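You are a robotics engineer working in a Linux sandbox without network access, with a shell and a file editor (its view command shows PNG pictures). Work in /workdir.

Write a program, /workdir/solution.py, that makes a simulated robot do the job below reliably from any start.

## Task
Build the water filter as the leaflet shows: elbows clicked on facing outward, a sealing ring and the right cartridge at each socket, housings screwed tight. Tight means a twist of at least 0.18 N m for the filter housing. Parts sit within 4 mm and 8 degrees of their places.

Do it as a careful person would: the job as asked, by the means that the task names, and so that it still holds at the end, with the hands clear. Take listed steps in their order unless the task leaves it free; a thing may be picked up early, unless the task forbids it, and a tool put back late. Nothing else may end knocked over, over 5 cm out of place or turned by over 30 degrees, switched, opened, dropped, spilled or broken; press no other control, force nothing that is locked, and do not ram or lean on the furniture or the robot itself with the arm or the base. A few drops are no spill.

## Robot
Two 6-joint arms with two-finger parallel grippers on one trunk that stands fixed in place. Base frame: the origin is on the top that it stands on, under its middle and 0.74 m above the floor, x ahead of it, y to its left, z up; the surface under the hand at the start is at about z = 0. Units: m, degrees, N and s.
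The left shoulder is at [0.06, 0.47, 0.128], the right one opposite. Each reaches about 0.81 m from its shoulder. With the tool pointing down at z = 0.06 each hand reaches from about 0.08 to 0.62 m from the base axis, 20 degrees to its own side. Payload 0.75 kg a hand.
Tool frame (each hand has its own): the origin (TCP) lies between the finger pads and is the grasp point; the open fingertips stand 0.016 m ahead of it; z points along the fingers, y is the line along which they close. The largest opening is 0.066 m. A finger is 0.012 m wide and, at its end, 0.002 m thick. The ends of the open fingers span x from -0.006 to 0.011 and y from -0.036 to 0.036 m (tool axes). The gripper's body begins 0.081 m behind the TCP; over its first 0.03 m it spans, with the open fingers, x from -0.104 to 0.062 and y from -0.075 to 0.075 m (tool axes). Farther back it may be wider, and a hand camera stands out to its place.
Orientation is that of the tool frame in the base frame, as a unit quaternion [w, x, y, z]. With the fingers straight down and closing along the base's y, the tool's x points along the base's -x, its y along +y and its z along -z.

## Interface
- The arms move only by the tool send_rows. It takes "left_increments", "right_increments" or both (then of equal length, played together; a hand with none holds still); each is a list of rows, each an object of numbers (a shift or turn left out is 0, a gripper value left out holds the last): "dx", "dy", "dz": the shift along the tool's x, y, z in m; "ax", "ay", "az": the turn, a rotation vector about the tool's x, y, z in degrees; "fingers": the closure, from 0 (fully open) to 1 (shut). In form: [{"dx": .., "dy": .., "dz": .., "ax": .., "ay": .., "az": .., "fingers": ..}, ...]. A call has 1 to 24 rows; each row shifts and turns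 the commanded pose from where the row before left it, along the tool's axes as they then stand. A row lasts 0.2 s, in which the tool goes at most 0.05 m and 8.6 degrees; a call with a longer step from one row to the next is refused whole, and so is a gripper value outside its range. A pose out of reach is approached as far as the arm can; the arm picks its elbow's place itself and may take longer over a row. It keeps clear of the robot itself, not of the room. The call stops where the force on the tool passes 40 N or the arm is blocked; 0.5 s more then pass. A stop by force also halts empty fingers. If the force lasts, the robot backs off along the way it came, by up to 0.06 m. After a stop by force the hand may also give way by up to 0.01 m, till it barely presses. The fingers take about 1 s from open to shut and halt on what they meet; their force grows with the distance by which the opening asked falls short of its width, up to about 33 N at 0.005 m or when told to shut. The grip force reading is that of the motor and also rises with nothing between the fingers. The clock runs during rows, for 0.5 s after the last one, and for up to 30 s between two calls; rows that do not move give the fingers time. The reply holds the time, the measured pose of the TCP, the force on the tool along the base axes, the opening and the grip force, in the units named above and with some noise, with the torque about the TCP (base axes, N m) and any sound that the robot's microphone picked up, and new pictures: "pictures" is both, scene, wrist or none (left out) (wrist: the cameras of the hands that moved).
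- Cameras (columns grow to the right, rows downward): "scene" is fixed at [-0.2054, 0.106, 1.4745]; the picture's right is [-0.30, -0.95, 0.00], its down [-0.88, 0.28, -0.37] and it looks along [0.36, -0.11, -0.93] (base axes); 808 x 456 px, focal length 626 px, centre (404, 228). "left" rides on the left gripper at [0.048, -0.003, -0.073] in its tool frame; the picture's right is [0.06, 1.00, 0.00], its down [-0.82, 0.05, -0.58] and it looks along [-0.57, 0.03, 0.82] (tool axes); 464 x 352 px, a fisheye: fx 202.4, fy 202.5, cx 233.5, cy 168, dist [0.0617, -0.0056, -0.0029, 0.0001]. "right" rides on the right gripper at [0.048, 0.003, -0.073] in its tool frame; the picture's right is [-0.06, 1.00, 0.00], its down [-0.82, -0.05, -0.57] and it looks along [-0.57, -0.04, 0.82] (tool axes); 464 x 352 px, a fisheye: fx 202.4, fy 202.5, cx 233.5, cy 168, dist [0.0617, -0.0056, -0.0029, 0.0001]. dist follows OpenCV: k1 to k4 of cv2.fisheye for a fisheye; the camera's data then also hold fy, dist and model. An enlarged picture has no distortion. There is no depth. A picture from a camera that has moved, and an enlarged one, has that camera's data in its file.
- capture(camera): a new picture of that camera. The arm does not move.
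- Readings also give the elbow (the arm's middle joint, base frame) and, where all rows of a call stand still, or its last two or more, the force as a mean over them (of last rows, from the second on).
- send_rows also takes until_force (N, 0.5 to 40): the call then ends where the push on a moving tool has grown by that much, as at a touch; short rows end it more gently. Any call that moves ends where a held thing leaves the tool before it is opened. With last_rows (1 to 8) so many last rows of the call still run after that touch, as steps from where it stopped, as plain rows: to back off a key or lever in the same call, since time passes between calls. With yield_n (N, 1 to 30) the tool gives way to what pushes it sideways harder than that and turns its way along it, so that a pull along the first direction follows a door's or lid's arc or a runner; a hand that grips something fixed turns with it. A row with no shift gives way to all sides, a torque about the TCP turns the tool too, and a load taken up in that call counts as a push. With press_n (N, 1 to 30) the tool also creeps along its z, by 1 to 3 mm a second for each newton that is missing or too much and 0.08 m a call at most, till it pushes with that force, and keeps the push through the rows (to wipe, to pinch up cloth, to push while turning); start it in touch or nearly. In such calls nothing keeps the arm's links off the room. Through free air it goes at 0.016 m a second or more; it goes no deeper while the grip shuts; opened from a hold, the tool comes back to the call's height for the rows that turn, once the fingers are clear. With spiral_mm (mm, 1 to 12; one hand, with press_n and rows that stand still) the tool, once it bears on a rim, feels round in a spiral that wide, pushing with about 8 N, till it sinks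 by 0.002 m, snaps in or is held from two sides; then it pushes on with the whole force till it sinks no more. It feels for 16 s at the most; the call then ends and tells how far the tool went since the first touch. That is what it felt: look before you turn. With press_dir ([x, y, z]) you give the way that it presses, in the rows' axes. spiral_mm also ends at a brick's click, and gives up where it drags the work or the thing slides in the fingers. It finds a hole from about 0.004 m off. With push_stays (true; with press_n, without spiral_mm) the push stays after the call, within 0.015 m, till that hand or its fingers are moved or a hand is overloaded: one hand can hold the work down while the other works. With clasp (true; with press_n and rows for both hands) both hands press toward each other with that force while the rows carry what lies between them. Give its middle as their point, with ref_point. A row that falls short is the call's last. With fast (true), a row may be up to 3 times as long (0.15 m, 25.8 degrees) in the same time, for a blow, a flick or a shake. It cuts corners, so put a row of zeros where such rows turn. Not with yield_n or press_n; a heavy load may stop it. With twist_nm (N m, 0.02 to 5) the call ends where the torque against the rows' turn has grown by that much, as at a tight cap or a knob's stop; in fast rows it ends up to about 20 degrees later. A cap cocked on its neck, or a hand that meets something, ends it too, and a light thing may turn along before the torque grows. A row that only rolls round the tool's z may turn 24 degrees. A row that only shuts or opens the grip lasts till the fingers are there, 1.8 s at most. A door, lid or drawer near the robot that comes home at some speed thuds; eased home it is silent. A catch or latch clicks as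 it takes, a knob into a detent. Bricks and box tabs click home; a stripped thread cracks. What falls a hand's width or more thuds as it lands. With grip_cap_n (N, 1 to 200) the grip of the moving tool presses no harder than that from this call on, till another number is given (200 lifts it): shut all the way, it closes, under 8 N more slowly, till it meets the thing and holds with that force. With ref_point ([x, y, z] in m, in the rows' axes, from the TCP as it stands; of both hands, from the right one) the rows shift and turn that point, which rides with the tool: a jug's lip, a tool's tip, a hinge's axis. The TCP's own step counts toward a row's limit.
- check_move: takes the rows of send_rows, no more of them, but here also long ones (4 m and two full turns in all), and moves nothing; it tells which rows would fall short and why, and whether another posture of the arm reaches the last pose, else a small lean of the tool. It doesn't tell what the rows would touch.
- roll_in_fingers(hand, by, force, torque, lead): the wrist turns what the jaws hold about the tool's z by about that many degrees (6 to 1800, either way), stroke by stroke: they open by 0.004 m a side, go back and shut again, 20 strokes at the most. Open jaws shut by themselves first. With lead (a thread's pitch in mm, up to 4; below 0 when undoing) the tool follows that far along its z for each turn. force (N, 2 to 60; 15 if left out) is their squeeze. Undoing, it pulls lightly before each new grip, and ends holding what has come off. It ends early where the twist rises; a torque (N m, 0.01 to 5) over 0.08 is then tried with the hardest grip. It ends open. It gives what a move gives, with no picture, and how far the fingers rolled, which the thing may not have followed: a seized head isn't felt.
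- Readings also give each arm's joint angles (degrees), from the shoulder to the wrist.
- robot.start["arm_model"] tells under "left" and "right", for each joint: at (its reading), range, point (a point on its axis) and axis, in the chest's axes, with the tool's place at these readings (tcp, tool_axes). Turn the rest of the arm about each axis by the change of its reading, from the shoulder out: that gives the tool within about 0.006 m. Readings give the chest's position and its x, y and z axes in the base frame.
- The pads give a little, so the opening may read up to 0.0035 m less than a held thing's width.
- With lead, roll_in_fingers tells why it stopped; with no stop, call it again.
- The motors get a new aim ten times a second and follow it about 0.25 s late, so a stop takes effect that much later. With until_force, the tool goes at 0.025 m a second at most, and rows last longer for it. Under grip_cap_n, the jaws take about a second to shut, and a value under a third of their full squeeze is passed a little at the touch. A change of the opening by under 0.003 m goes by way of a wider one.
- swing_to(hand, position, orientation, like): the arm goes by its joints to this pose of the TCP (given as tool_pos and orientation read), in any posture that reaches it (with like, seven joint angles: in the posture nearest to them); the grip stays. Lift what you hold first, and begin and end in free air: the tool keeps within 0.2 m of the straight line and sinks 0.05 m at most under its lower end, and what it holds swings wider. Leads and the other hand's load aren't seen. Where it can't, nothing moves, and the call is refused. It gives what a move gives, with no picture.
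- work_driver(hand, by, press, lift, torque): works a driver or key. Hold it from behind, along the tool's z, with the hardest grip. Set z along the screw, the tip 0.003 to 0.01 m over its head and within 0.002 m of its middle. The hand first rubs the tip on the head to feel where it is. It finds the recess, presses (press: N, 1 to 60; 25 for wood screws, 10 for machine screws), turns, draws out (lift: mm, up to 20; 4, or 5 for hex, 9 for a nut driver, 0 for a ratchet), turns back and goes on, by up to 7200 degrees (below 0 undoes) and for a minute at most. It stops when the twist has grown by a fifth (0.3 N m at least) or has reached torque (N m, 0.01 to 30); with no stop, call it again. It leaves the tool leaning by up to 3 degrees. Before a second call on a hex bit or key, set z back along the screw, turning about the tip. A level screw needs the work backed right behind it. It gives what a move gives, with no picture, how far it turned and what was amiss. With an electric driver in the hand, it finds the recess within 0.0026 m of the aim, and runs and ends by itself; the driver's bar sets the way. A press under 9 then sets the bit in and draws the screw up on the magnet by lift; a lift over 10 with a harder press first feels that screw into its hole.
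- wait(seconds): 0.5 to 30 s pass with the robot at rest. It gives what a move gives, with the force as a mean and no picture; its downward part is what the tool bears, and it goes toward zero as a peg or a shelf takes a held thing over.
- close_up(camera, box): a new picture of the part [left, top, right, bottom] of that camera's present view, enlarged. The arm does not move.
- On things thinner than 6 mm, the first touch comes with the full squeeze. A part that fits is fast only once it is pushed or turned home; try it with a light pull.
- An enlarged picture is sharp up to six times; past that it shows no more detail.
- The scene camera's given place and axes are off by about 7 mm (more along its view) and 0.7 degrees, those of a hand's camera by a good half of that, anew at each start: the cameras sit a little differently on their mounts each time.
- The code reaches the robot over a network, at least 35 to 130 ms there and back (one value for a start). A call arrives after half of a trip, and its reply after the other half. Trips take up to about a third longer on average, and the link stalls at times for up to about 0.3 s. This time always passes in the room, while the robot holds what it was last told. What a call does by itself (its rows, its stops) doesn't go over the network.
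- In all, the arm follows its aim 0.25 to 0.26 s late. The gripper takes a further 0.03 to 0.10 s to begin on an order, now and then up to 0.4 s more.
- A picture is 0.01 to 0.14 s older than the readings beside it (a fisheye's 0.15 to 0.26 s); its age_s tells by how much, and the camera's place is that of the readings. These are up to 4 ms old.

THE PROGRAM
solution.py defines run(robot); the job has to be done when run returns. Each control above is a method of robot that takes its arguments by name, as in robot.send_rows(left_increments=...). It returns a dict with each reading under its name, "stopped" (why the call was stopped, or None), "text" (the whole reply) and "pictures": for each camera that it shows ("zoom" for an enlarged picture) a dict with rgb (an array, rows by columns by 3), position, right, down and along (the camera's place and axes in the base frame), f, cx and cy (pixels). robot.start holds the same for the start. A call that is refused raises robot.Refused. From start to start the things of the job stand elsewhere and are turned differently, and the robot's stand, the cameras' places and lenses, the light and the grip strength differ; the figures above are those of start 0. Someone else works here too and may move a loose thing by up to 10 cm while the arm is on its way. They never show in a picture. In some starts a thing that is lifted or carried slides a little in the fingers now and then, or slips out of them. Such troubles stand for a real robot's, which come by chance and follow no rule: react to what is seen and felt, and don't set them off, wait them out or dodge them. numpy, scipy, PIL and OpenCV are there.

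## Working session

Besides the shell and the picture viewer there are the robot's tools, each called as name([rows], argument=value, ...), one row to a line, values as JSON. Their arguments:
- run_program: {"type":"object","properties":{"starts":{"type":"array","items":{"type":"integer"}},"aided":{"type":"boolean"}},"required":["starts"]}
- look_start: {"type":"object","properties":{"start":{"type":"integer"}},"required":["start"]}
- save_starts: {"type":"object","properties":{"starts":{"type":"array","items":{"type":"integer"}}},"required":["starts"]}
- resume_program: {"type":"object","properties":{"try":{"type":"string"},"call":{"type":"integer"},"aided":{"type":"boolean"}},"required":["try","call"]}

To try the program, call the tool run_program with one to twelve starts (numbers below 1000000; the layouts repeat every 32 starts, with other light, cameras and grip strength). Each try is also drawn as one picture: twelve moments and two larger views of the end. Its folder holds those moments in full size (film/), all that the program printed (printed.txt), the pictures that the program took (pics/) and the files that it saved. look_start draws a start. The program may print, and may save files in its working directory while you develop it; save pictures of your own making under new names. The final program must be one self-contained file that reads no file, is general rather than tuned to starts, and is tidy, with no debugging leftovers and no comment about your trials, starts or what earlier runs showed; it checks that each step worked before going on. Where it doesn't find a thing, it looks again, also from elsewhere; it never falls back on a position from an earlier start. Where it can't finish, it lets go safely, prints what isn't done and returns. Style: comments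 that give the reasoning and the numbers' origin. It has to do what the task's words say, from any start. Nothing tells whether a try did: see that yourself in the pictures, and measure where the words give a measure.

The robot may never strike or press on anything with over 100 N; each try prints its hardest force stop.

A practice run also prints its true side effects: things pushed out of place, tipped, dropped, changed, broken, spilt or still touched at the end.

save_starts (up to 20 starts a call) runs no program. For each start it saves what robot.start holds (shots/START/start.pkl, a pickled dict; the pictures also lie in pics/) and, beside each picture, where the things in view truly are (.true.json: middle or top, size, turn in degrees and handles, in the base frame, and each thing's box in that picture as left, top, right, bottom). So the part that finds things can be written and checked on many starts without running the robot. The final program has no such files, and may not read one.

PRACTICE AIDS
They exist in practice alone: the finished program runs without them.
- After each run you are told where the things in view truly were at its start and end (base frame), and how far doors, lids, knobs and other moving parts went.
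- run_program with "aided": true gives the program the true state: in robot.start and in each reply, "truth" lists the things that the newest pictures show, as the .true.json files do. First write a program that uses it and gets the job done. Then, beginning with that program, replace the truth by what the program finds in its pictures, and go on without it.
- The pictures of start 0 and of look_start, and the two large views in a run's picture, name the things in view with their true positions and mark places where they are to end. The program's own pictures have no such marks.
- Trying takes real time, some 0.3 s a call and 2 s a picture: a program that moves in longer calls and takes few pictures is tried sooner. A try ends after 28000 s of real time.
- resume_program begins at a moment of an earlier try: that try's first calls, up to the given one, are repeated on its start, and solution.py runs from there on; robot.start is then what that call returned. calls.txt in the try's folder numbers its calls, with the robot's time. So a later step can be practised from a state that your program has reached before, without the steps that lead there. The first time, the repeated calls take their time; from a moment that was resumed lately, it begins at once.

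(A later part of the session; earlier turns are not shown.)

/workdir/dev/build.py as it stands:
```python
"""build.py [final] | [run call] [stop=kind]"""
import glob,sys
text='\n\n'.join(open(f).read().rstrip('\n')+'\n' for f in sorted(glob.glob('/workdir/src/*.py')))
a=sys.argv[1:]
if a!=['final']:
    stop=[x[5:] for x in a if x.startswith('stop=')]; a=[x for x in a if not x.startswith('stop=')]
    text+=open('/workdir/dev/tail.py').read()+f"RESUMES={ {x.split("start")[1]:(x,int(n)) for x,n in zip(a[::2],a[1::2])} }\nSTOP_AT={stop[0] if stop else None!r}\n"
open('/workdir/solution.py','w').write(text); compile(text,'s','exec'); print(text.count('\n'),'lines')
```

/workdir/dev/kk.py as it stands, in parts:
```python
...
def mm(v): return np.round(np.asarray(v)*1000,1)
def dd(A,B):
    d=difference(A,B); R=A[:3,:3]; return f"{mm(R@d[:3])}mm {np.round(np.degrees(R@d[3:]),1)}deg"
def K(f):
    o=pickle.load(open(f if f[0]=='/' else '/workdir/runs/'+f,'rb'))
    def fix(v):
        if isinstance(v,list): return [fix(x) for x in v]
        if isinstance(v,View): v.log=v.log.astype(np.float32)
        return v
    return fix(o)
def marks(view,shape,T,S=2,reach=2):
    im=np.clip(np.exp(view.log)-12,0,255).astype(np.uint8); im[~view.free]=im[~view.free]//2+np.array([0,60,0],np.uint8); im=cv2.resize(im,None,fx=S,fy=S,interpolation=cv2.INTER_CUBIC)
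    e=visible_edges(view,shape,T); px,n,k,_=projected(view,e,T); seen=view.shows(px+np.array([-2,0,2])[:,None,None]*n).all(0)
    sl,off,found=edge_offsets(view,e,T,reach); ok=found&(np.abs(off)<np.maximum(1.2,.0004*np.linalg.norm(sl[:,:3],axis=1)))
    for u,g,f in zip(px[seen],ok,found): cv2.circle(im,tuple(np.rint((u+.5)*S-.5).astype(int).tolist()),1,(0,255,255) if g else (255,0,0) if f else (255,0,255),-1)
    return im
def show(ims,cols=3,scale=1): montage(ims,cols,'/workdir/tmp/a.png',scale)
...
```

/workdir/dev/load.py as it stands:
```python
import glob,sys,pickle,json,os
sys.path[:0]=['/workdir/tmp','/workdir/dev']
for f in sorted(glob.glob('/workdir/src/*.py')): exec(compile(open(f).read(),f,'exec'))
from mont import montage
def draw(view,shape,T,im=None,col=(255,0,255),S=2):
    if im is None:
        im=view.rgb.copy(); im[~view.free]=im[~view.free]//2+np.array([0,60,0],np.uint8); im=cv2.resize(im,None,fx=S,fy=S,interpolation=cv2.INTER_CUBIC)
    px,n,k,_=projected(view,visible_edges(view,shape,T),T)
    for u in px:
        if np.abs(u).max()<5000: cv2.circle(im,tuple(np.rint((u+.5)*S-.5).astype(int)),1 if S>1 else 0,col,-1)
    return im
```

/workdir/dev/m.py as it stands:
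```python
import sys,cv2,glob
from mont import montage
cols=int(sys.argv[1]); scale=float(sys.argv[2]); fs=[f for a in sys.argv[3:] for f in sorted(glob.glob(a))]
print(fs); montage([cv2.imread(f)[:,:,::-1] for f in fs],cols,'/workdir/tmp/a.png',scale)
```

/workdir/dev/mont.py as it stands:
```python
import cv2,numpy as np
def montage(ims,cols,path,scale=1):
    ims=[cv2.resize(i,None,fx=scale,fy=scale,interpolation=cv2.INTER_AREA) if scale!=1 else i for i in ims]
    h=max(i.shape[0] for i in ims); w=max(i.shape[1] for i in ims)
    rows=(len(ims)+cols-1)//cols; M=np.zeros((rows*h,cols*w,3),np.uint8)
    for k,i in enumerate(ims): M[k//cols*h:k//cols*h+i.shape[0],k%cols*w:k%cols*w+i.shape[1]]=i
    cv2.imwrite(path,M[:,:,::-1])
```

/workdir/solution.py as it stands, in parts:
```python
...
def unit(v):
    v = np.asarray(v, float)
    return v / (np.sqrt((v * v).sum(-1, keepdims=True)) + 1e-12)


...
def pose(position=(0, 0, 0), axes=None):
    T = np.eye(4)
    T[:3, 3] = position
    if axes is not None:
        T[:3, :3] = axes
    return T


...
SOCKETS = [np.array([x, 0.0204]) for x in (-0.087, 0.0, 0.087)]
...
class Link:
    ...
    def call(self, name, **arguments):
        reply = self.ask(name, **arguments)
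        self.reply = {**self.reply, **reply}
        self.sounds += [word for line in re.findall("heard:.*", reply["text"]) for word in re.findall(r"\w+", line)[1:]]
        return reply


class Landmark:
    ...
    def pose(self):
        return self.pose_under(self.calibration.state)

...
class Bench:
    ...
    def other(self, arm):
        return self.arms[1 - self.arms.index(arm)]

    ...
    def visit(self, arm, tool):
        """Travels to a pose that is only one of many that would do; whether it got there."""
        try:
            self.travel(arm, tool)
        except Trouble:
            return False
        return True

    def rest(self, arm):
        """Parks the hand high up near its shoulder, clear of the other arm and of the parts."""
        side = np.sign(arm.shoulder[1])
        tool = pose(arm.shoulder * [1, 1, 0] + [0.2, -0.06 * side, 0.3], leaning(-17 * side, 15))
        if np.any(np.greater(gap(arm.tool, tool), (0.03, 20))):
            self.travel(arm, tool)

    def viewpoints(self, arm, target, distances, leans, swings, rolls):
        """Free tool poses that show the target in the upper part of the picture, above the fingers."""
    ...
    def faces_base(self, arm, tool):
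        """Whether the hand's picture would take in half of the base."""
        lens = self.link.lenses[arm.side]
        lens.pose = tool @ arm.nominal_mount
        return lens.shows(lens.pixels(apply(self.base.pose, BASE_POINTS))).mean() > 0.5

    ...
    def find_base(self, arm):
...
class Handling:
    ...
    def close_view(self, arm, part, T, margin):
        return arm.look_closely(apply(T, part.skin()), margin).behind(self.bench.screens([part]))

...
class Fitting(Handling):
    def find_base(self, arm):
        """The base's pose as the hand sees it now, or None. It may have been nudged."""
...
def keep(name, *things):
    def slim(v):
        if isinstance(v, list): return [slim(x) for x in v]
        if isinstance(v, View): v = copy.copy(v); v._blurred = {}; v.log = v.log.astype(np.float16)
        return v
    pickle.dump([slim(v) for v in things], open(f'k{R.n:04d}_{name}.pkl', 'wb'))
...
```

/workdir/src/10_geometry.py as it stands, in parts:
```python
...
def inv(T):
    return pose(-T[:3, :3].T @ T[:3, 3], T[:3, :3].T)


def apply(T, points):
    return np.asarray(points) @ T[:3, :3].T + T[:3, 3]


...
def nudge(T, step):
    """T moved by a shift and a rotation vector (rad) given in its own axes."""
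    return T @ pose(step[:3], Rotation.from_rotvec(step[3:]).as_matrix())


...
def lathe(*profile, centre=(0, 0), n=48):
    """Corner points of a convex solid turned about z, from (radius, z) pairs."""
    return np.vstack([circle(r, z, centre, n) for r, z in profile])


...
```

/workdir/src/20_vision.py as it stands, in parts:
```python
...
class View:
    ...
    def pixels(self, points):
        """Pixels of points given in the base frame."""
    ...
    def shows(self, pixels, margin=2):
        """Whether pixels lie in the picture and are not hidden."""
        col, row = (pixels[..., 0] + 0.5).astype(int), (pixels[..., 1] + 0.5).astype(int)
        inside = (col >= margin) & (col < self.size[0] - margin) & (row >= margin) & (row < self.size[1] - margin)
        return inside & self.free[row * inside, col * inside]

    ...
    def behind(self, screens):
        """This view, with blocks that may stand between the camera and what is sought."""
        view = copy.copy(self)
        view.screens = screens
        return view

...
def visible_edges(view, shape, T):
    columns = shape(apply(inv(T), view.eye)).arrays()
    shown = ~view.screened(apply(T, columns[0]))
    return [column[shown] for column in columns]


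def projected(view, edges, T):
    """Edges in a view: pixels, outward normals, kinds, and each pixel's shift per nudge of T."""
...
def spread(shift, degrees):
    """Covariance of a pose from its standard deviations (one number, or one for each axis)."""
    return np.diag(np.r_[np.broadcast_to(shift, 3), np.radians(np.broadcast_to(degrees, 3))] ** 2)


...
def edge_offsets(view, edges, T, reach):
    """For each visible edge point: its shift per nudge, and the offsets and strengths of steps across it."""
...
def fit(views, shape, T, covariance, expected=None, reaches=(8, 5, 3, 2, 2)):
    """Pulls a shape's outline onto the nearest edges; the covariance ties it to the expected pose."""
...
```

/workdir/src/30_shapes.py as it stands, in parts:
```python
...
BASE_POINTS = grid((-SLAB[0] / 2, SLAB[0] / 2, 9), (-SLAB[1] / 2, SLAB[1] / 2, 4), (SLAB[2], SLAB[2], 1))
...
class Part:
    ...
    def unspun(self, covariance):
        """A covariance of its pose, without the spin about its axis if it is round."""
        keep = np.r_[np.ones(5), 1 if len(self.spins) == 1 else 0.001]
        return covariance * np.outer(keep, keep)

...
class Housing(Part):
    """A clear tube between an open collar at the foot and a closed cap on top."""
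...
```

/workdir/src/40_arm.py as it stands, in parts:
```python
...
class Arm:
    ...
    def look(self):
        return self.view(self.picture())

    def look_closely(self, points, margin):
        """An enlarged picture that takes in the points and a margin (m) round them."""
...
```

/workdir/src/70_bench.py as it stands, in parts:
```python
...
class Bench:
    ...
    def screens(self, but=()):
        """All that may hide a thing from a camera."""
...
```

resume_program(try="022_start21", call=421)

```text
start 21: the program ran to its end; ended at 1153 s after 261 calls; force stops 16, the hardest at 50 N; side effects: wf housing0 is still touched; picture: runs/025_start21/film.png
truly, at the start (base frame, m): filter base middle [0.286, 0.008, 0.027], turned 6.0 degrees; sealing ring middle [0.248, 0.348, 0.023], turned 88.0 degrees; sediment cartridge middle [0.354, 0.262, 0.065], turned 88.0 degrees; sealing ring middle [0.244, 0.266, 0.023], turned 88.0 degrees; carbon cartridge middle [0.425, 0.179, 0.065], turned 113.0 degrees; sealing ring middle [0.241, 0.184, 0.023], turned 88.0 degrees; membrane cartridge middle [0.358, 0.384, 0.065], turned 161.0 degrees; filter housing middle [0.476, -0.299, 0.075], turned -88.0 degrees; filter housing middle [0.354, -0.379, 0.075], turned 94.0 degrees; filter housing middle [0.445, -0.504, 0.063], turned -98.0 degrees; blue elbow middle [0.313, -0.313, 0.028], turned -41.0 degrees; green elbow middle [0.271, -0.398, 0.028], turned 133.0 degrees; ribbed board middle [0.314, 0.264, 0.014], turned -92.0 degrees; leaflet middle [0.622, -0.043, 0.133], turned -89.0 degrees; peg board middle [0.366, -0.348, 0.012], turned -87.0 degrees
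truly, at the end (base frame, m): filter base middle [0.287, 0.008, 0.027], turned 7.0 degrees; sealing ring middle [0.2, 0.018, 0.033], turned 133.0 degrees; sediment cartridge middle [0.2, 0.018, 0.083], turned 158.0 degrees; sealing ring middle [0.284, 0.028, 0.033], turned 90.0 degrees; carbon cartridge middle [0.285, 0.028, 0.083], turned 115.0 degrees; sealing ring middle [0.37, 0.038, 0.033], turned -136.0 degrees; membrane cartridge middle [0.37, 0.038, 0.083], turned -97.0 degrees; filter housing middle [0.365, 0.034, 0.257], turned -88.0 degrees; filter housing middle [0.354, -0.379, 0.075], turned 94.0 degrees; filter housing middle [0.37, 0.038, 0.104], turned -162.0 degrees; blue elbow middle [0.178, -0.051, 0.046], turned 7.0 degrees; green elbow middle [0.407, -0.024, 0.046], turned 7.0 degrees; leaflet middle [0.622, -0.043, 0.133], turned -89.0 degrees; ribbed board middle [0.314, 0.264, 0.014], turned -92.0 degrees; folded t-shirt middle [0.325, 0.7, 0.03], turned -89.0 degrees; red t-shirt middle [0.114, 0.692, 0.02], its own corners (two of the hem, then the upper outer ends) [[0.07, 0.713, 0.001], [0.101, 0.709, 0.002], [0.052, 0.722, 0.003], [0.144, 0.638, 0.001]], the middle of its top edge [0.121, 0.761, 0.002], 28% lying open
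Trying again: the filter housing sits 0.0033 m and 0 degrees off.
Trying again: the filter housing does not go onto its place.
Trying again: the right arm finds no free path.
Trying again: the right arm finds no free path.
Trying again: the right arm finds no free path.
Giving up: the filter housing could not be fitted.
The right hand could not be cleared: the right arm finds no free path.
Not done: filter housing, filter housing, filter housing.
```

```bash
cd /workdir/dev; grep ">>" ../runs/025_start21/spy.txt | cut -c1-200 | head -120
```

```text
>> 421 STEP filter housing t=0 real=0 cpu=0
>> 421 PLAN filter housing [ 450.9 -509.    61.3] tilt 1 cost 2.2 right lean 29 grip 30  0s
>> 425 around fil 0.96/0.8 fil 0.84/0.8 fil 0.89/1.0
>> 427 see True sup 0.94 n192 [-2.8  0.3  3.9]mm [ 0.4 -0.7  0. ]deg
>> 430 see True sup 0.96 n195 [0.4 0.2 0. ]mm [ 0.  -0.1  0. ]deg
>> 434 held True sup 0.90 n162 tool-in-part [-0.3 -0.1  0.9] [ 0.3  0.7 -0.2] w 0.0536 
>> 436 base sup 1.00 n157 [ 0.6 -1.7 -0.3]mm [-0.1 -0.1  0.1]deg local [ 0.3 -1.  -0.3]mm [-0.1 -0.1  0. ]deg
>> 437 held True sup 0.91 n164 tool-in-part [ 0.1  0.  -0.1] [-0. -0.  0.] w 0.0535 
>> 439 held True sup 0.90 n163 tool-in-part [-0.7 -0.   0.3] [-0.1  0.2  0.1] w 0.0534 
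>> 447 lower 13 (8) [ 0.  -0.6 13.1]mm [-0.2 -0.4 -0.1]deg F [1.1 0.8 1.1]
>> 448 held True sup 0.80 n120 tool-in-part [-0.  -0.1  0. ] [ 0. -0. -0.] w 0.0534 foot [-0.1 -0.6 13.1]mm [-0.2 -0.3 -0.1]deg
>> 455 lower 1 (2) [0.5 0.4 2. ]mm [0.2 0.2 0.2]deg F [0.5 0.4 2.8]
>> 456 held True sup 0.85 n128 tool-in-part [ 0.2 -0.  -0.1] [-0.2 -1.9  0.1] w 0.0534 foot [-1.5 -2.7  2.1]mm [-1.4  1.3  0.3]deg
>> 457 lower 1 (1) [-1.6 -2.9  1.4]mm [-0.3  0.6 -1.1]deg F [1.8 2.7 0.5]
>> 462 see True sup 0.85 n149 [-0.6 -2.5  2. ]mm [ 0.1 -0.2 -0. ]deg
>> 462 MISFIT filter housing 3.3 0.2
>> 462 TROUBLE the filter housing sits 0.0033 m and 0 degrees off
>> 568 SURVEY 55s missing ['filter housing'] leaflet True [True, True] base [292.8   7.5] 6.4
>> 568 STEP filter housing t=884.5 real=250 cpu=60
>> 568 PLAN filter housing [ 482.7 -303.2   74.8] tilt 1 cost 2.2 right lean 29 grip 30  0s
>> 571 around fil 0.00/0.0 fil 0.85/1.0
>> 573 see True sup 0.97 n198 [-1.3 -0.8  3. ]mm [ 0.4 -0.4 -0. ]deg
>> 575 see True sup 0.97 n197 [-0.  0. -0.]mm [ 0.1 -0.2 -0. ]deg
>> 579 held True sup 0.92 n165 tool-in-part [ 0.4  0.1 -0.1] [-0.3 -0.2  0.2] w 0.0532 
>> 581 base sup 0.98 n161 [-0.5 -1.8 -0.1]mm [-0.2  0.1  0. ]deg local [-0.4 -1.3 -0.1]mm [-0.2  0.1  0. ]deg
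>> 582 held True sup 0.86 n155 tool-in-part [-0.4  0.2 -0.2] [ 0.2  1.8 -0.1] w 0.0532 
>> 584 held True sup 0.88 n159 tool-in-part [ 0.8 -0.1  0.2] [ 0.  -4.2 -0. ] w 0.0532 
>> 585 lower 13 (1) [  2.   -1.3 127. ]mm [ 0.5 -0.6 -0.1]deg F [ 1.3 -0.5 14.7]
>> 586 held True sup 0.94 n166 tool-in-part [ 0.4 -0.1  0. ] [ 0. -2. -0.] w 0.0532 foot [ -0.4  -4.2 127.2]mm [-1.1  0.6 -0.1]deg
>> 598 lower 1 (7) [ -0.2   1.1 100.7]mm [ 0.3 -0.2  0.1]deg F [-2.7 -1.6  6.2]
>> 600 held False sup 0.60 n108 x8 tool-in-part [0. 0. 0.] [0. 0. 0.] w 0.0532 foot [ -0.2   1.1 100.7]mm [ 0.3 -0.2  0.1]deg
>> 603 held False sup 0.62 n113 x8 tool-in-part [0. 0. 0.] [0. 0. 0.] w 0.0532 foot [ 0.1 -0.7 99.2]mm [ 0.2 -0.8 -0.1]deg
>> 604 lower 13 (1) [-0.6 -0.7 99.2]mm [ 0.7 -0.7 -0.7]deg F [ 0.6 -0.8 15.6]
>> 606 held False sup 0.63 n117 x8 tool-in-part [0. 0. 0.] [0. 0. 0.] w 0.0532 foot [-0.6 -0.7 99.2]mm [ 0.7 -0.7 -0.7]deg
>> 617 lower 1 (6) [ 0.3 -0.7 59.4]mm [ 0.1 -0.2 -0.2]deg F [-1.5 -3.2  6.6]
>> 619 held False sup 0.50 n82 x8 tool-in-part [0. 0. 0.] [0. 0. 0.] w 0.0497 foot [ 0.3 -0.7 59.4]mm [ 0.1 -0.2 -0.2]deg
>> 622 held False sup 0.45 n72 x8 tool-in-part [0. 0. 0.] [0. 0. 0.] w 0.0497 foot [ 0.3  1.8 59.2]mm [ 1.   0.1 -0.5]deg
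>> 623 lower 13 (1) [ 2.9  2.5 59.2]mm [ 1.3 -1.2  0.9]deg F [ 0.1  1.4 16.5]
>> 625 held False sup 0.42 n69 x8 tool-in-part [0. 0. 0.] [0. 0. 0.] w 0.0497 foot [ 2.9  2.5 59.2]mm [ 1.3 -1.2  0.9]deg
>> 636 lower 1 (6) [ 0.3  1.5 58.9]mm [ 0.4 -0.1  0.2]deg F [-2.6 -4.6  7.9]
>> 638 held False sup 0.45 n74 x8 tool-in-part [0. 0. 0.] [0. 0. 0.] w 0.0494 foot [ 0.3  1.5 58.9]mm [ 0.4 -0.1  0.2]deg
>> 641 held False sup 0.44 n70 x8 tool-in-part [0. 0. 0.] [0. 0. 0.] w 0.0494 foot [ 2.3  5.8 58.6]mm [ 0.9 -0.2 -0.5]deg
>> 642 lower 13 (1) [ 2.8  2.6 58.8]mm [ 1.3 -0.8  0.4]deg F [3.3 7.5 8.9]
>> 644 held False sup 0.41 n67 x8 tool-in-part [0. 0. 0.] [0. 0. 0.] w 0.0494 foot [ 2.8  2.6 58.8]mm [ 1.3 -0.8  0.4]deg
>> 653 lower 1 (4) [ 1.2  2.4 58.4]mm [ 0.6 -0.3  0.2]deg F [ 0.3 -0.6  9.7]
>> 655 held False sup 0.43 n70 x8 tool-in-part [0. 0. 0.] [0. 0. 0.] w 0.0493 foot [ 1.2  2.4 58.4]mm [ 0.6 -0.3  0.2]deg
>> 658 held False sup 0.45 n72 x8 tool-in-part [0. 0. 0.] [0. 0. 0.] w 0.0493 foot [ 3.6  7.6 58.3]mm [ 1.6 -0.4 -0.8]deg
>> 659 lower 13 (1) [ 1.3  3.6 58.4]mm [ 1.7 -0.7  0.8]deg F [3.7 8.7 9.6]
>> 661 held False sup 0.43 n71 x8 tool-in-part [0. 0. 0.] [0. 0. 0.] w 0.0493 foot [ 1.3  3.6 58.4]mm [ 1.7 -0.7  0.8]deg
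>> 672 lower 1 (6) [ 1.7  1.3 57.6]mm [ 0.1 -0.2 -0.2]deg F [-2.8 -5.   6.1]
>> 674 held False sup 0.52 n38 x8 tool-in-part [0. 0. 0.] [0. 0. 0.] w 0.0493 foot [ 1.7  1.3 57.6]mm [ 0.1 -0.2 -0.2]deg
>> 677 held False sup 0.48 n79 x8 tool-in-part [0. 0. 0.] [0. 0. 0.] w 0.0493 foot [ 3.8  5.7 58. ]mm [ 0.9 -0.7 -0.1]deg
>> 677 TROUBLE the filter housing does not go onto its place
>> 679 TROUBLE the right arm finds no free path
>> 680 TROUBLE the right arm finds no free path
>> 681 TROUBLE the right arm finds no free path
>> 681 TROUBLE the filter housing could not be fitted
>> 682 TROUBLE the right arm finds no free path
>> 682 END t=1153.1 real=704 cpu=100
```

```bash
cd /workdir/dev; python3 m.py 3 1.1 ../runs/025_start21/o0436_base.jpg ../runs/025_start21/o0439_held.jpg ../runs/025_start21/o0448_held.jpg ../runs/025_start21/o0456_held.jpg ../runs/025_start21/o0462_see.jpg ../runs/025_start21/o0584_held.jpg; grep -v ">>" ../runs/025_start21/spy.txt | sed -n '18,42p' | cut -c1-200
```

```text
['../runs/025_start21/o0436_base.jpg', '../runs/025_start21/o0439_held.jpg', '../runs/025_start21/o0448_held.jpg', '../runs/025_start21/o0456_held.jpg', '../runs/025_start21/o0462_see.jpg', '../runs/025_start21/o0584_held.jpg']
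#439 t=659.7 close_up {'camera': 'right', 'box': [141, 0, 338, 229]}  F M w= 
#440 t=661.5 send_rows {'right_increments': 5} [0.3726, 0.0418, 0.2467] F[4.3, 8.8, 2.3] M[-0.11, 0.05, -0.03] w=0.0534 
#441 t=663.1 send_rows {'right_increments': 5} [0.3726, 0.0404, 0.2341] F[4.9, 6.5, 1.7] M[-0.1, 0.09, -0.01] w=0.0534 
#442 t=664.8 send_rows {'right_increments': 5} [0.3718, 0.0404, 0.2227] F[4.0, 6.0, 1.8] M[-0.12, 0.08, -0.02] w=0.0534 
#443 t=666.4 send_rows {'right_increments': 5} [0.372, 0.0425, 0.2129] F[-1.0, 0.0, 1.6] M[-0.06, 0.05, -0.01] w=0.0534 
#444 t=668.1 send_rows {'right_increments': 5} [0.371, 0.042, 0.2011] F[3.1, 6.9, 0.1] M[-0.13, 0.02, 0.03] w=0.0534 
#445 t=669.7 send_rows {'right_increments': 5} [0.3714, 0.0427, 0.1873] F[4.1, 6.8, -0.2] M[-0.11, 0.04, 0.02] w=0.0534 
#446 t=671.4 send_rows {'right_increments': 5} [0.3737, 0.0403, 0.1756] F[3.3, 5.5, 0.5] M[-0.06, 0.0, 0.0] w=0.0534 
#447 t=672.8 send_rows {'right_increments': 4} [0.371, 0.0416, 0.1696] F[1.1, 0.8, 1.1] M[-0.1, 0.09, -0.03] w=0.0534 
#448 t=672.8 close_up {'camera': 'right', 'box': [140, 0, 339, 228]}  F M w= 
#449 t=674.4 send_rows {'right_increments': 2} [0.3709, 0.0425, 0.1653] F[-0.5, 0.4, 0.3] M[-0.09, 0.02, -0.02] w=0.0534 
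#450 t=675.5 send_rows {'right_increments': 2} [0.372, 0.0412, 0.1641] F[0.9, 2.9, -2.1] M[0.05, -0.07, 0.01] w=0.0534 
#451 t=676.5 send_rows {'right_increments': 2} [0.3722, 0.041, 0.1677] F[0.3, -0.3, -3.5] M[0.08, -0.07, 0.03] w=0.0534 
#452 t=677.8 send_rows {'right_increments': 2} [0.3718, 0.043, 0.1657] F[0.5, -1.1, 0.2] M[-0.01, 0.03, -0.01] w=0.0534 
#453 t=678.8 send_rows {'right_increments': 2} [0.3711, 0.041, 0.1631] F[-0.1, -0.8, -1.5] M[0.11, -0.04, 0.0] w=0.0534 
#454 t=680.0 send_rows {'right_increments': 3} [0.3721, 0.0428, 0.162] F[-0.3, -1.3, 1.7] M[-0.2, 0.12, 0.0] w=0.0534 
#455 t=681.3 send_rows {'right_increments': 3} [0.3726, 0.0418, 0.1584] F[0.5, 0.4, 2.8] M[-0.2, 0.03, -0.02] w=0.0534 
#456 t=681.3 close_up {'camera': 'right', 'box': [141, 0, 339, 228]}  F M w= 
#457 t=683.4 send_rows {'right_increments': 5} [0.371, 0.0394, 0.1578] F[1.8, 2.7, 0.5] M[-0.03, 0.51, 0.02] w=0.0534 
#458 t=685.1 send_rows {'right_increments': 5, 'press_n': 5} [0.3709, 0.0394, 0.1578] F[0.0, -2.0, 3.9] M[-0.19, 0.36, -0.06] w=0.0534 
#459 t=686.3 send_rows {'right_increments': 2, 'grip_cap_n': 200} [0.371, 0.0414, 0.1576] F[1.7, 4.4, 0.8] M[-0.08, 0.02, -0.02] w=0.0659 
#460 t=688.0 send_rows {'right_increments': 5} [0.3643, 0.034, 0.1681] F[2.3, 4.3, -0.1] M[0.06, -0.03, 0.03] w=0.0659 
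#461 t=690.0 send_rows {'right_increments': 7} [0.3515, 0.0178, 0.2032] F[2.3, 4.3, 0.3] M[0.08, -0.07, 0.01] w=0.0659 
#462 t=690.0 close_up {'camera': 'right', 'box': [173, 0, 298, 167]}  F M w= 
#463 t=691.7 send_rows {'left_increments': 2, 'grip_cap_n': 200} [0.2567, 0.414, 0.2894] F[-0.8, -0.4, -1.6] M[0.03, -0.12, -0.02] w=0.0658 
```

View /workdir/tmp/a.png

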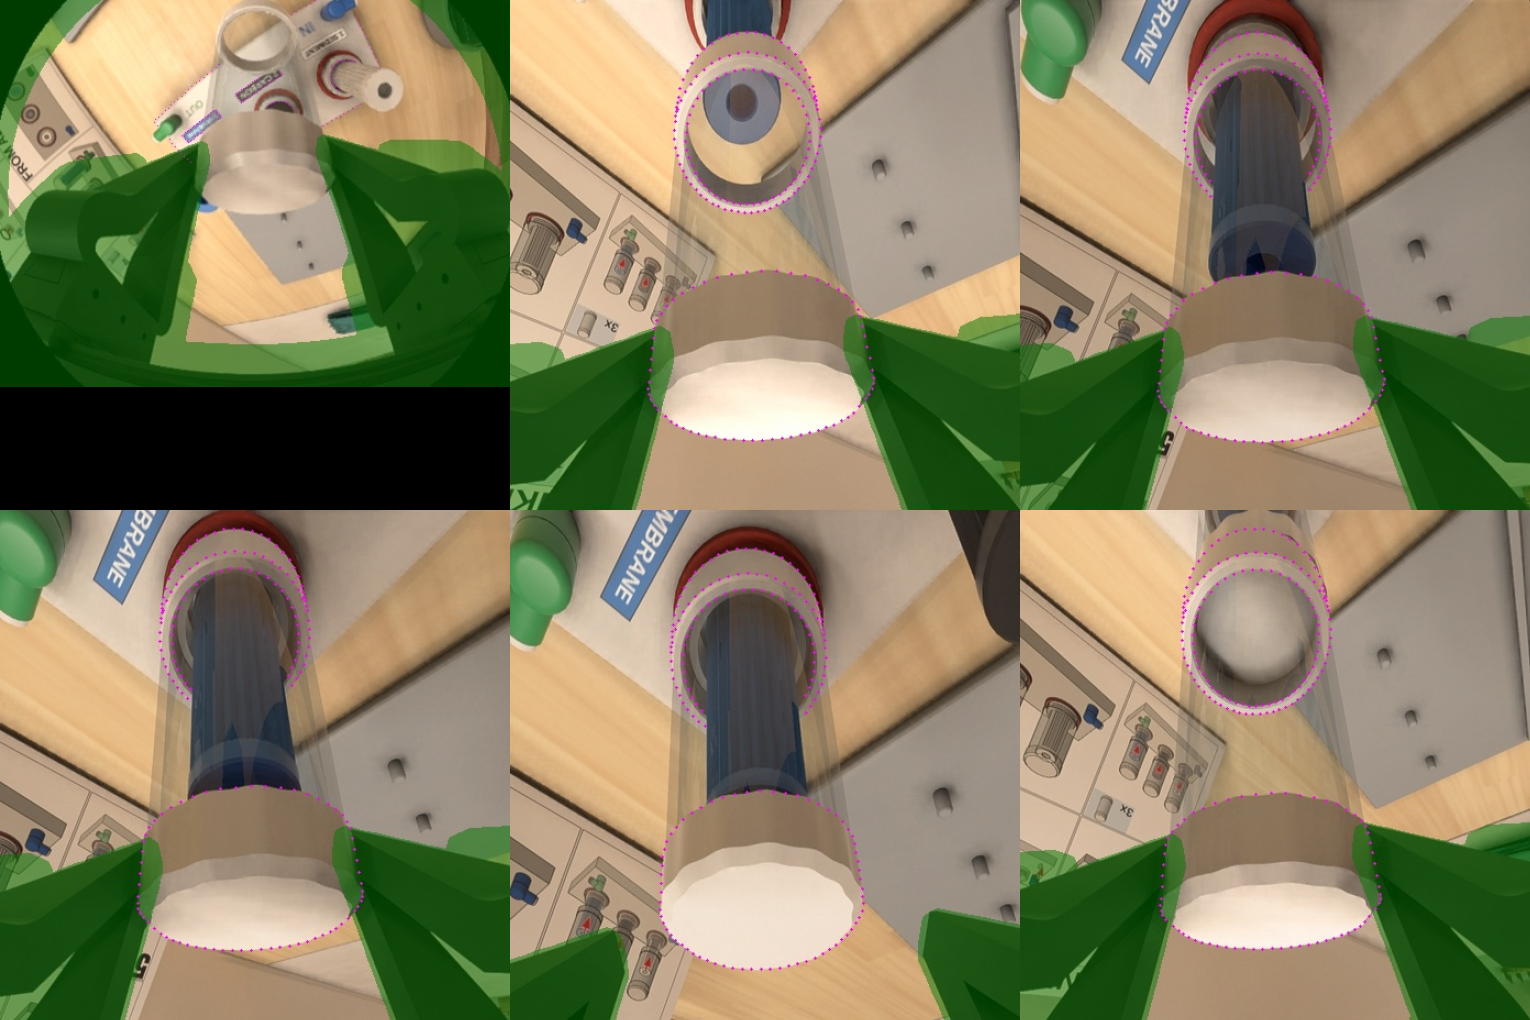

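```bash
cd /workdir/dev; cat > exp1.py <<'E'
def _run(robot):
    b=JOB.bench; h=[p for p in b.housings if p.pose is None][0]; seat=pose((*SOCKETS[2],.0415)); h.pose=b.base.pose@seat; h.seat=seat; out=[]
    for arm in b.arms:
        b.rest(b.other(arm))
        poses=b.viewpoints(arm,h.middle,(.17,.22),(0,15,30,45,60),(-40,-20,0,20,40),(0,90,-90))
        poses=poses[[b.faces_base(arm,T) for T in poses]]
        eyes=unit((poses@arm.nominal_mount)[:,:3,3]-h.middle); ch=[int(np.argmin(eyes[:,2]))]
        for _ in range(4): ch.append(int(np.linalg.norm(eyes[:,None]-eyes[ch],axis=-1).min(1).argmax()))
        for k in ch:
            if b.visit(arm,poses[k]):
                b.link.call('wait',seconds=1); B=JOB.hands.find_base(arm)
                if B is not None: out.append([JOB.hands.close_view(arm,h,B@seat,.012),B])
    keep('ref',out)
E
python3 build.py 025_start21 568; cat exp1.py >> ../solution.py
```

```text
2577 lines
```

resume_program(try="025_start21", call=568)

```text
start 21: the program ran to its end; ended at 971 s after 47 calls; force stops 0; side effects: none; picture: runs/026_start21/film.png
truly, at the start (base frame, m): filter base middle [0.286, 0.008, 0.027], turned 6.0 degrees; sealing ring middle [0.248, 0.348, 0.023], turned 88.0 degrees; sediment cartridge middle [0.354, 0.262, 0.065], turned 88.0 degrees; sealing ring middle [0.244, 0.266, 0.023], turned 88.0 degrees; carbon cartridge middle [0.425, 0.179, 0.065], turned 113.0 degrees; sealing ring middle [0.241, 0.184, 0.023], turned 88.0 degrees; membrane cartridge middle [0.358, 0.384, 0.065], turned 161.0 degrees; filter housing middle [0.476, -0.299, 0.075], turned -88.0 degrees; filter housing middle [0.354, -0.379, 0.075], turned 94.0 degrees; filter housing middle [0.445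, -0.504, 0.063], turned -98.0 degrees; blue elbow middle [0.313, -0.313, 0.028], turned -41.0 degrees; green elbow middle [0.271, -0.398, 0.028], turned 133.0 degrees; ribbed board middle [0.314, 0.264, 0.014], turned -92.0 degrees; leaflet middle [0.622, -0.043, 0.133], turned -89.0 degrees; peg board middle [0.366, -0.348, 0.012], turned -87.0 degrees
truly, at the end (base frame, m): filter base middle [0.287, 0.009, 0.027], turned 7.0 degrees; sealing ring middle [0.2, 0.019, 0.033], turned 134.0 degrees; sediment cartridge middle [0.2, 0.018, 0.083], turned 159.0 degrees; sealing ring middle [0.284, 0.028, 0.033], turned 91.0 degrees; carbon cartridge middle [0.284, 0.028, 0.083], turned 115.0 degrees; sealing ring middle [0.37, 0.039, 0.033], turned -136.0 degrees; membrane cartridge middle [0.369, 0.039, 0.083], turned -96.0 degrees; filter housing middle [0.476, -0.299, 0.075], turned -88.0 degrees; filter housing middle [0.354, -0.379, 0.075], turned 94.0 degrees; filter housing middle [0.37, 0.039, 0.106], turned -57.0 degrees; blue elbow middle [0.178, -0.051, 0.046], turned 7.0 degrees; green elbow middle [0.407, -0.023, 0.046], turned 7.0 degrees; ribbed board middle [0.314, 0.264, 0.014], turned -92.0 degrees; leaflet middle [0.622, -0.043, 0.133], turned -89.0 degrees; folded t-shirt middle [0.325, 0.7, 0.03], turned -89.0 degrees; peg board middle [0.366, -0.348, 0.012], turned -87.0 degrees
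```

```bash
cd /workdir/dev; grep ">>" ../runs/026_start21/spy.txt | cut -c1-200 | head -120; cat > t4.py <<'E'
from kk import *
out,=K(glob.glob('/workdir/runs/026_start21/k*_ref.pkl')[0]); h=Housing('h','white'); seat=pose((*SOCKETS[2],.0415)); ims=[]
for v,B in out:
    f=fit([v],h.outline,B@seat,h.unspun(spread(.004,2))); print(dd(B@seat,f.pose),round(f.support,2),mm(apply(inv(B@seat),v.eye)))
    ims.append(marks(v,h.outline,B@seat))
show(ims[:6],3,.62)
E
python3 t4.py
```

```text
>> 571 base sup 0.95 n80 [ 1.5 -0.8  0.6]mm [-0.1 -0.1  0.1]deg local [ 1.3 -0.5  0.6]mm [-0.1 -0.1  0.1]deg
>> 576 base sup 0.99 n164 [-0.7  1.7 -0.4]mm [0.2 0.1 0.3]deg local [-0.3  1.2 -0.4]mm [0.2 0.1 0.1]deg
>> 582 base sup 0.94 n79 [-0.  -0.9  0.5]mm [-0.1 -0.  -0.1]deg local [ 0.1 -0.7  0.5]mm [-0.1 -0.  -0.1]deg
>> 586 base sup 0.81 n135 [ 0.4  1.4 -0.4]mm [ 0.2 -0.   0.1]deg local [ 0.4  0.9 -0.4]mm [ 0.2 -0.   0. ]deg
>> 591 base sup 1.00 n98 [-0.6  0.6  0. ]mm [0.1 0.1 0.1]deg local [-0.4  0.4  0. ]mm [ 0.1  0.1 -0.1]deg
>> 596 base sup 0.99 n156 [ 0.8  0.4 -0.3]mm [-0.  -0.1 -0.1]deg local [ 0.6  0.4 -0.3]mm [-0.  -0.1 -0. ]deg
>> 601 base sup 0.98 n159 [-0.3 -0.4 -0.1]mm [-0.  0. -0.]deg local [-0.2 -0.2 -0.1]mm [-0.  0. -0.]deg
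>> 606 base sup 0.97 n175 [-0.2 -1.6 -0.1]mm [-0.1 -0.  -0. ]deg local [-0.  -1.  -0.1]mm [-0.1 -0.   0. ]deg
>> 610 base sup 1.00 n134 [-0.4  2.3  0.7]mm [ 0.2 -0.   0.1]deg local [-0.2  1.7  0.7]mm [ 0.2 -0.   0. ]deg
>> 614 base sup 0.99 n175 [ 0.3 -1.3  0. ]mm [-0.1 -0.   0. ]deg local [ 0.2 -0.9  0. ]mm [-0.1 -0.  -0. ]deg
>> 615 END t=970.3 real=56 cpu=3
[-0.4  0.   1.5]mm [-1.  -0.5  0. ]deg 0.49 [-26.3 155.5 117.6]
[-1.4 -0.3  4.4]mm [-0.  -0.1 -0. ]deg 0.73 [-63.8 -17.7 266.8]
[-0.8 -0.5  2.1]mm [ 0.1  0.6 -0. ]deg 0.67 [-166.    91.9  171.3]
[-0.7  0.8  5. ]mm [-0.3  0.1  0. ]deg 0.9 [ 58.9  95.3 244.9]
[-0.9  0.8  5. ]mm [-0.3 -0.2 -0. ]deg 0.83 [-54.   98.  247.8]
[0.1 0.6 0.3]mm [-2.1 -0.6 -0. ]deg 0.65 [   8.3 -217.   128.7]
[-1.6 -0.2  4.5]mm [-0.  -0.5  0. ]deg 0.84 [-164.8    8.5  214.8]
[-0.4 -0.9  4.1]mm [ 0.3  0.3 -0. ]deg 0.79 [ 37.6 -38.4 226.4]
[-1.1 -1.2  3.6]mm [ 0.3 -0.3 -0. ]deg 0.94 [-141.8 -139.4  176.7]
[-0.7 -1.1  4. ]mm [ 0.3  0.2 -0. ]deg 0.82 [-66.  -94.  252.2]
```

View /workdir/tmp/a.png

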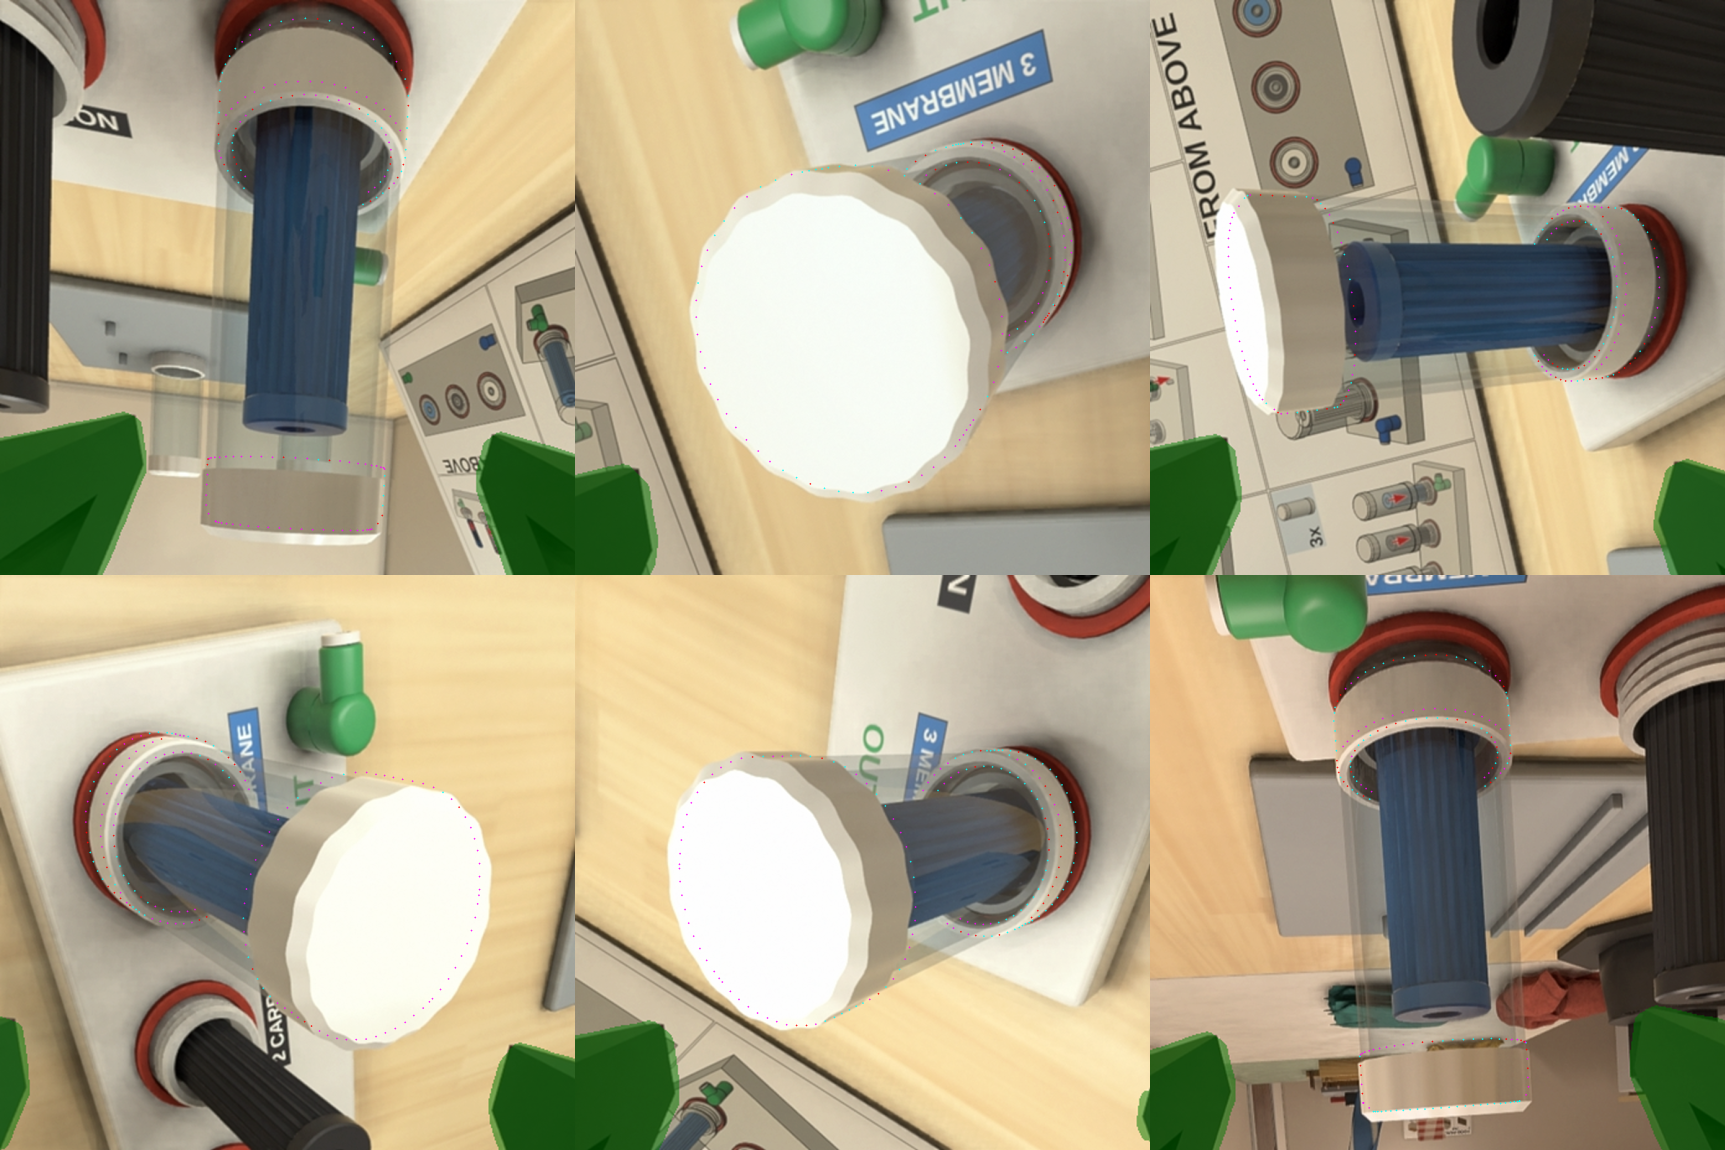

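```bash
cd /workdir/dev; cat > t4.py <<'E'
from kk import *
from scipy.optimize import least_squares
out,=K(glob.glob('/workdir/runs/026_start21/k*_ref.pkl')[0]); seat=pose((*SOCKETS[2],.0435))
def make(p):
    h=Housing('h','white'); r,ct,bore,cf,cr,H,bw,bh,z0=p/1000
    h.radius,h.COLLAR_TOP,h.BORE,h.CAP_FOOT,h.CAP_RADIUS=r,ct,bore,cf,cr
    h.COLLAR=lathe((r,z0),(r,ct)); h.CAP=lathe((cr,cf),(cr,H-bh),(cr-bw,H)); return h
p=np.array([27.8,14.5,23.7,106.5,27.4,125,3,3,0.]); p0=p.copy(); T=seat.copy(); d=np.zeros((len(out),6))
def poses(x): return [B@nudge(nudge(seat,np.r_[x[9:11]/1000,0,np.radians(x[11:13]),0]),np.r_[x[13+3*i:16+3*i]/1000,0,0,0]) for i,(v,B) in enumerate(out)]
x=np.r_[p,np.zeros(4+3*len(out))]
for it,reach in enumerate((10,8,5,3,3)):
    h=make(x[:9]); obs=[]
    for (v,B),T in zip(out,poses(x)):
        ed=visible_edges(v,h.outline,T); px,n,k,_=projected(v,ed,T); seen=v.shows(px+np.array([-2,0,2])[:,None,None]*n).all(0)
        sl,off,found=edge_offsets(v,ed,T,reach); P=ed[0][seen][found]; tgt=(px[seen]+off[:,None]*n[seen])[found]; obs.append((P,tgt,n[seen][found]))
    q=x[:9].copy()
    def warp(P,p):
        r=np.hypot(P[:,0],P[:,1])*1000; z=P[:,2]*1000; u=unit(P*[1,1,0])
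        col=z<50; isb=col&(r<26)
        dr=np.where(isb,p[2]-q[2],np.where(col,p[0]-q[0],np.interp(z,[q[5]-q[7],q[5]],[p[4]-q[4],p[4]-p[6]-q[4]+q[6]])))
        dz=np.interp(z,[q[8],q[1],q[3],q[5]-q[7],q[5]],[p[8]-q[8],p[1]-q[1],p[3]-q[3],p[5]-p[7]-q[5]+q[7],p[5]-q[5]])
        return P+(u*dr[:,None]+Z*dz[:,None])/1000
    def res(x):
        return np.r_[np.concatenate([((v.pixels(apply(T,warp(P,x[:9])))-t)*n).sum(1) for (v,B),T,(P,t,n) in zip(out,poses(x),obs)]),x[13:]/.25,(x[:9]-p0)/2]
    x=least_squares(res,x,loss='soft_l1',f_scale=.7).x; print(np.round(x[:13],2))
print(np.round(x[13:].reshape(-1,3),1))
h=make(x[:9]); ims=[]
for (v,B),T in zip(out,poses(x)):
    f=fit([v],h.outline,B@seat,h.unspun(spread(.004,2))); print(dd(B@seat,f.pose),round(f.support,2),mm(apply(inv(B@seat),v.eye)))
    ims.append(marks(v,h.outline,T))
show(ims[:6],3,.62)
E
python3 t4.py
```

```text
[ 27.78  14.95  24.02 107.12  27.66 126.07   2.59   2.77  -0.32  -0.42  -0.31  -0.05   0.01]
[ 27.89  15.14  24.12 107.17  27.77 126.07   2.71   2.91  -0.12  -0.48  -0.31  -0.04   0.02]
[ 27.99  15.18  24.15 107.16  27.81 126.36   3.23   3.37   0.07  -0.45  -0.22  -0.02   0.01]
[ 28.02  15.19  24.14 107.18  27.85 126.37   3.25   3.42   0.13  -0.49  -0.18  -0.     0.01]
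[ 28.03  15.19  24.14 107.18  27.85 126.38   3.25   3.43   0.14  -0.48  -0.18  -0.     0.01]
[[-0.1  0.8  0.6]
 [-0.5  0.4 -0.2]
 [-0.2 -0.2  0.2]
 [-0.6  0.1  0.1]
 [ 0.2  0.1 -0.1]
 [ 0.5 -0.5  0.1]
 [ 0.1  0.1  0.2]
 [-0.3 -0.6 -0.4]
 [ 0.3  0.1 -0. ]
 [ 0.3 -0.2 -0.6]]
[-0.6  0.6  0.7]mm [-0.1 -0.2  0. ]deg 0.9 [-26.3 155.5 115.6]
[-0.9 -0.1  0.1]mm [-0.1 -0.2 -0. ]deg 0.79 [-63.8 -17.7 264.8]
[-0.7 -0.3  0.1]mm [ 0.1  0.1 -0. ]deg 0.86 [-166.    91.9  169.3]
[-1.1 -0.1  0.1]mm [ 0.1 -0.1 -0. ]deg 0.89 [ 58.9  95.3 242.9]
[-0.2 -0.1 -0.1]mm [ 0.  -0.1 -0. ]deg 0.87 [-54.   98.  245.8]
[ 0.2 -0.6  0.1]mm [ 0.2 -0.1  0. ]deg 0.94 [   8.3 -217.   126.7]
[-0.6 -0.3  0.3]mm [-0.2  0.1  0. ]deg 0.79 [-164.8    8.5  212.8]
[-0.7 -0.7 -0.2]mm [ 0.2  0.2 -0. ]deg 0.83 [ 37.6 -38.4 224.4]
[-0.2 -0.2 -0.1]mm [-0.1  0.1  0. ]deg 0.93 [-141.8 -139.4  174.7]
[-0.3 -0.3 -0.6]mm [ 0.1  0.2 -0. ]deg 0.9 [-66.  -94.  250.2]
```

```bash
cd /workdir/dev; ls ../runs/021_start15/*.pkl; cat > exp1.py <<'E'
def _run(robot):
    b=JOB.bench; out=[]
    for arm in b.arms:
        b.rest(b.other(arm)); c=b.base.pose[:3,3]+.03*Z
        poses=b.viewpoints(arm,c,(.22,.27,.33),(0,15,30,45,60),(-40,-20,0,20,40),(0,45,-45,90,-90))
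        lens=b.link.lenses[arm.side]; ok=[]
        for T in poses:
            lens.pose=T@arm.nominal_mount; px=lens.pixels(apply(b.base.pose,BASE_POINTS)); ok.append(lens.shows(px,10).all() and px[:,1].max()<190)
        poses=poses[ok]
        eyes=((poses@arm.nominal_mount)[:,:3,3]-c); ch=[int(np.argmin(eyes[:,2]))]
        for _ in range(6): ch.append(int(np.linalg.norm(eyes[:,None]-eyes[ch],axis=-1).min(1).argmax()))
        for k in ch:
            if b.visit(arm,poses[k]):
                b.link.call('wait',seconds=1); B=JOB.hands.find_base(arm)
                if B is not None: out.append([arm.look_closely(apply(B,BASE_POINTS),.012).behind(b.screens([b.base])),B,arm.look().behind(b.screens([b.base]))])
    keep('ref',out)
E

```

```text
../runs/021_start15/ck_111.pkl
../runs/021_start15/ck_155.pkl
../runs/021_start15/ck_73.pkl
../runs/021_start15/k0080_inspect.pkl
../runs/021_start15/k0118_inspect.pkl
```

```bash
cd /workdir/dev; python3 build.py 021_start15 73; cat exp1.py >> ../solution.py
```

```text
2577 lines
```

resume_program(try="021_start15", call=73)

```text
start 15: the program ran to its end; ended at 211 s after 76 calls; force stops 0; side effects: none; picture: runs/027_start15/film.png
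truly, at the start (base frame, m): filter base middle [0.326, -0.065, 0.027], turned 21.0 degrees; sealing ring middle [0.298, 0.298, 0.023], turned 83.0 degrees; sediment cartridge middle [0.397, 0.203, 0.065], turned 83.0 degrees; sealing ring middle [0.288, 0.216, 0.023], turned 83.0 degrees; carbon cartridge middle [0.389, 0.129, 0.065], turned 83.0 degrees; sealing ring middle [0.278, 0.135, 0.023], turned 83.0 degrees; membrane cartridge middle [0.408, 0.415, 0.053], turned 69.0 degrees; filter housing middle [0.377, -0.252, 0.075], turned 96.0 degrees; filter housing middle [0.45, -0.341, 0.075], turned -146.0 degrees; filter housing middle [0.379, -0.506, 0.063], turned -31.0 degrees; blue elbow middle [0.284, -0.255, 0.028], turned 35.0 degrees; green elbow middle [0.223, -0.325, 0.028], turned 167.0 degrees; ribbed board middle [0.358, 0.208, 0.014], turned -97.0 degrees; peg board middle [0.346, -0.342, 0.012], turned -84.0 degrees; leaflet middle [0.629, -0.077, 0.133], turned -90.0 degrees
truly, at the end (base frame, m): filter base middle [0.326, -0.065, 0.027], turned 21.0 degrees; sealing ring middle [0.298, 0.298, 0.023], turned 83.0 degrees; sediment cartridge middle [0.397, 0.203, 0.065], turned 83.0 degrees; sealing ring middle [0.288, 0.216, 0.023], turned 83.0 degrees; carbon cartridge middle [0.389, 0.129, 0.065], turned 83.0 degrees; sealing ring middle [0.278, 0.135, 0.023], turned 83.0 degrees; membrane cartridge middle [0.408, 0.415, 0.053], turned 69.0 degrees; filter housing middle [0.377, -0.252, 0.075], turned 96.0 degrees; filter housing middle [0.45, -0.341, 0.075], turned -146.0 degrees; filter housing middle [0.379, -0.506, 0.063], turned -31.0 degrees; blue elbow middle [0.284, -0.255, 0.028], turned 35.0 degrees; green elbow middle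 [0.223, -0.325, 0.028], turned 167.0 degrees; peg board middle [0.346, -0.342, 0.012], turned -84.0 degrees; ribbed board middle [0.358, 0.208, 0.014], turned -97.0 degrees; folded t-shirt middle [0.325, 0.7, 0.03], turned -89.0 degrees; red t-shirt middle [0.114, 0.692, 0.02], its own corners (two of the hem, then the upper outer ends) [[0.07, 0.713, 0.001], [0.101, 0.709, 0.002], [0.052, 0.722, 0.003], [0.144, 0.638, 0.001]], the middle of its top edge [0.121, 0.761, 0.002], 28% lying open
```

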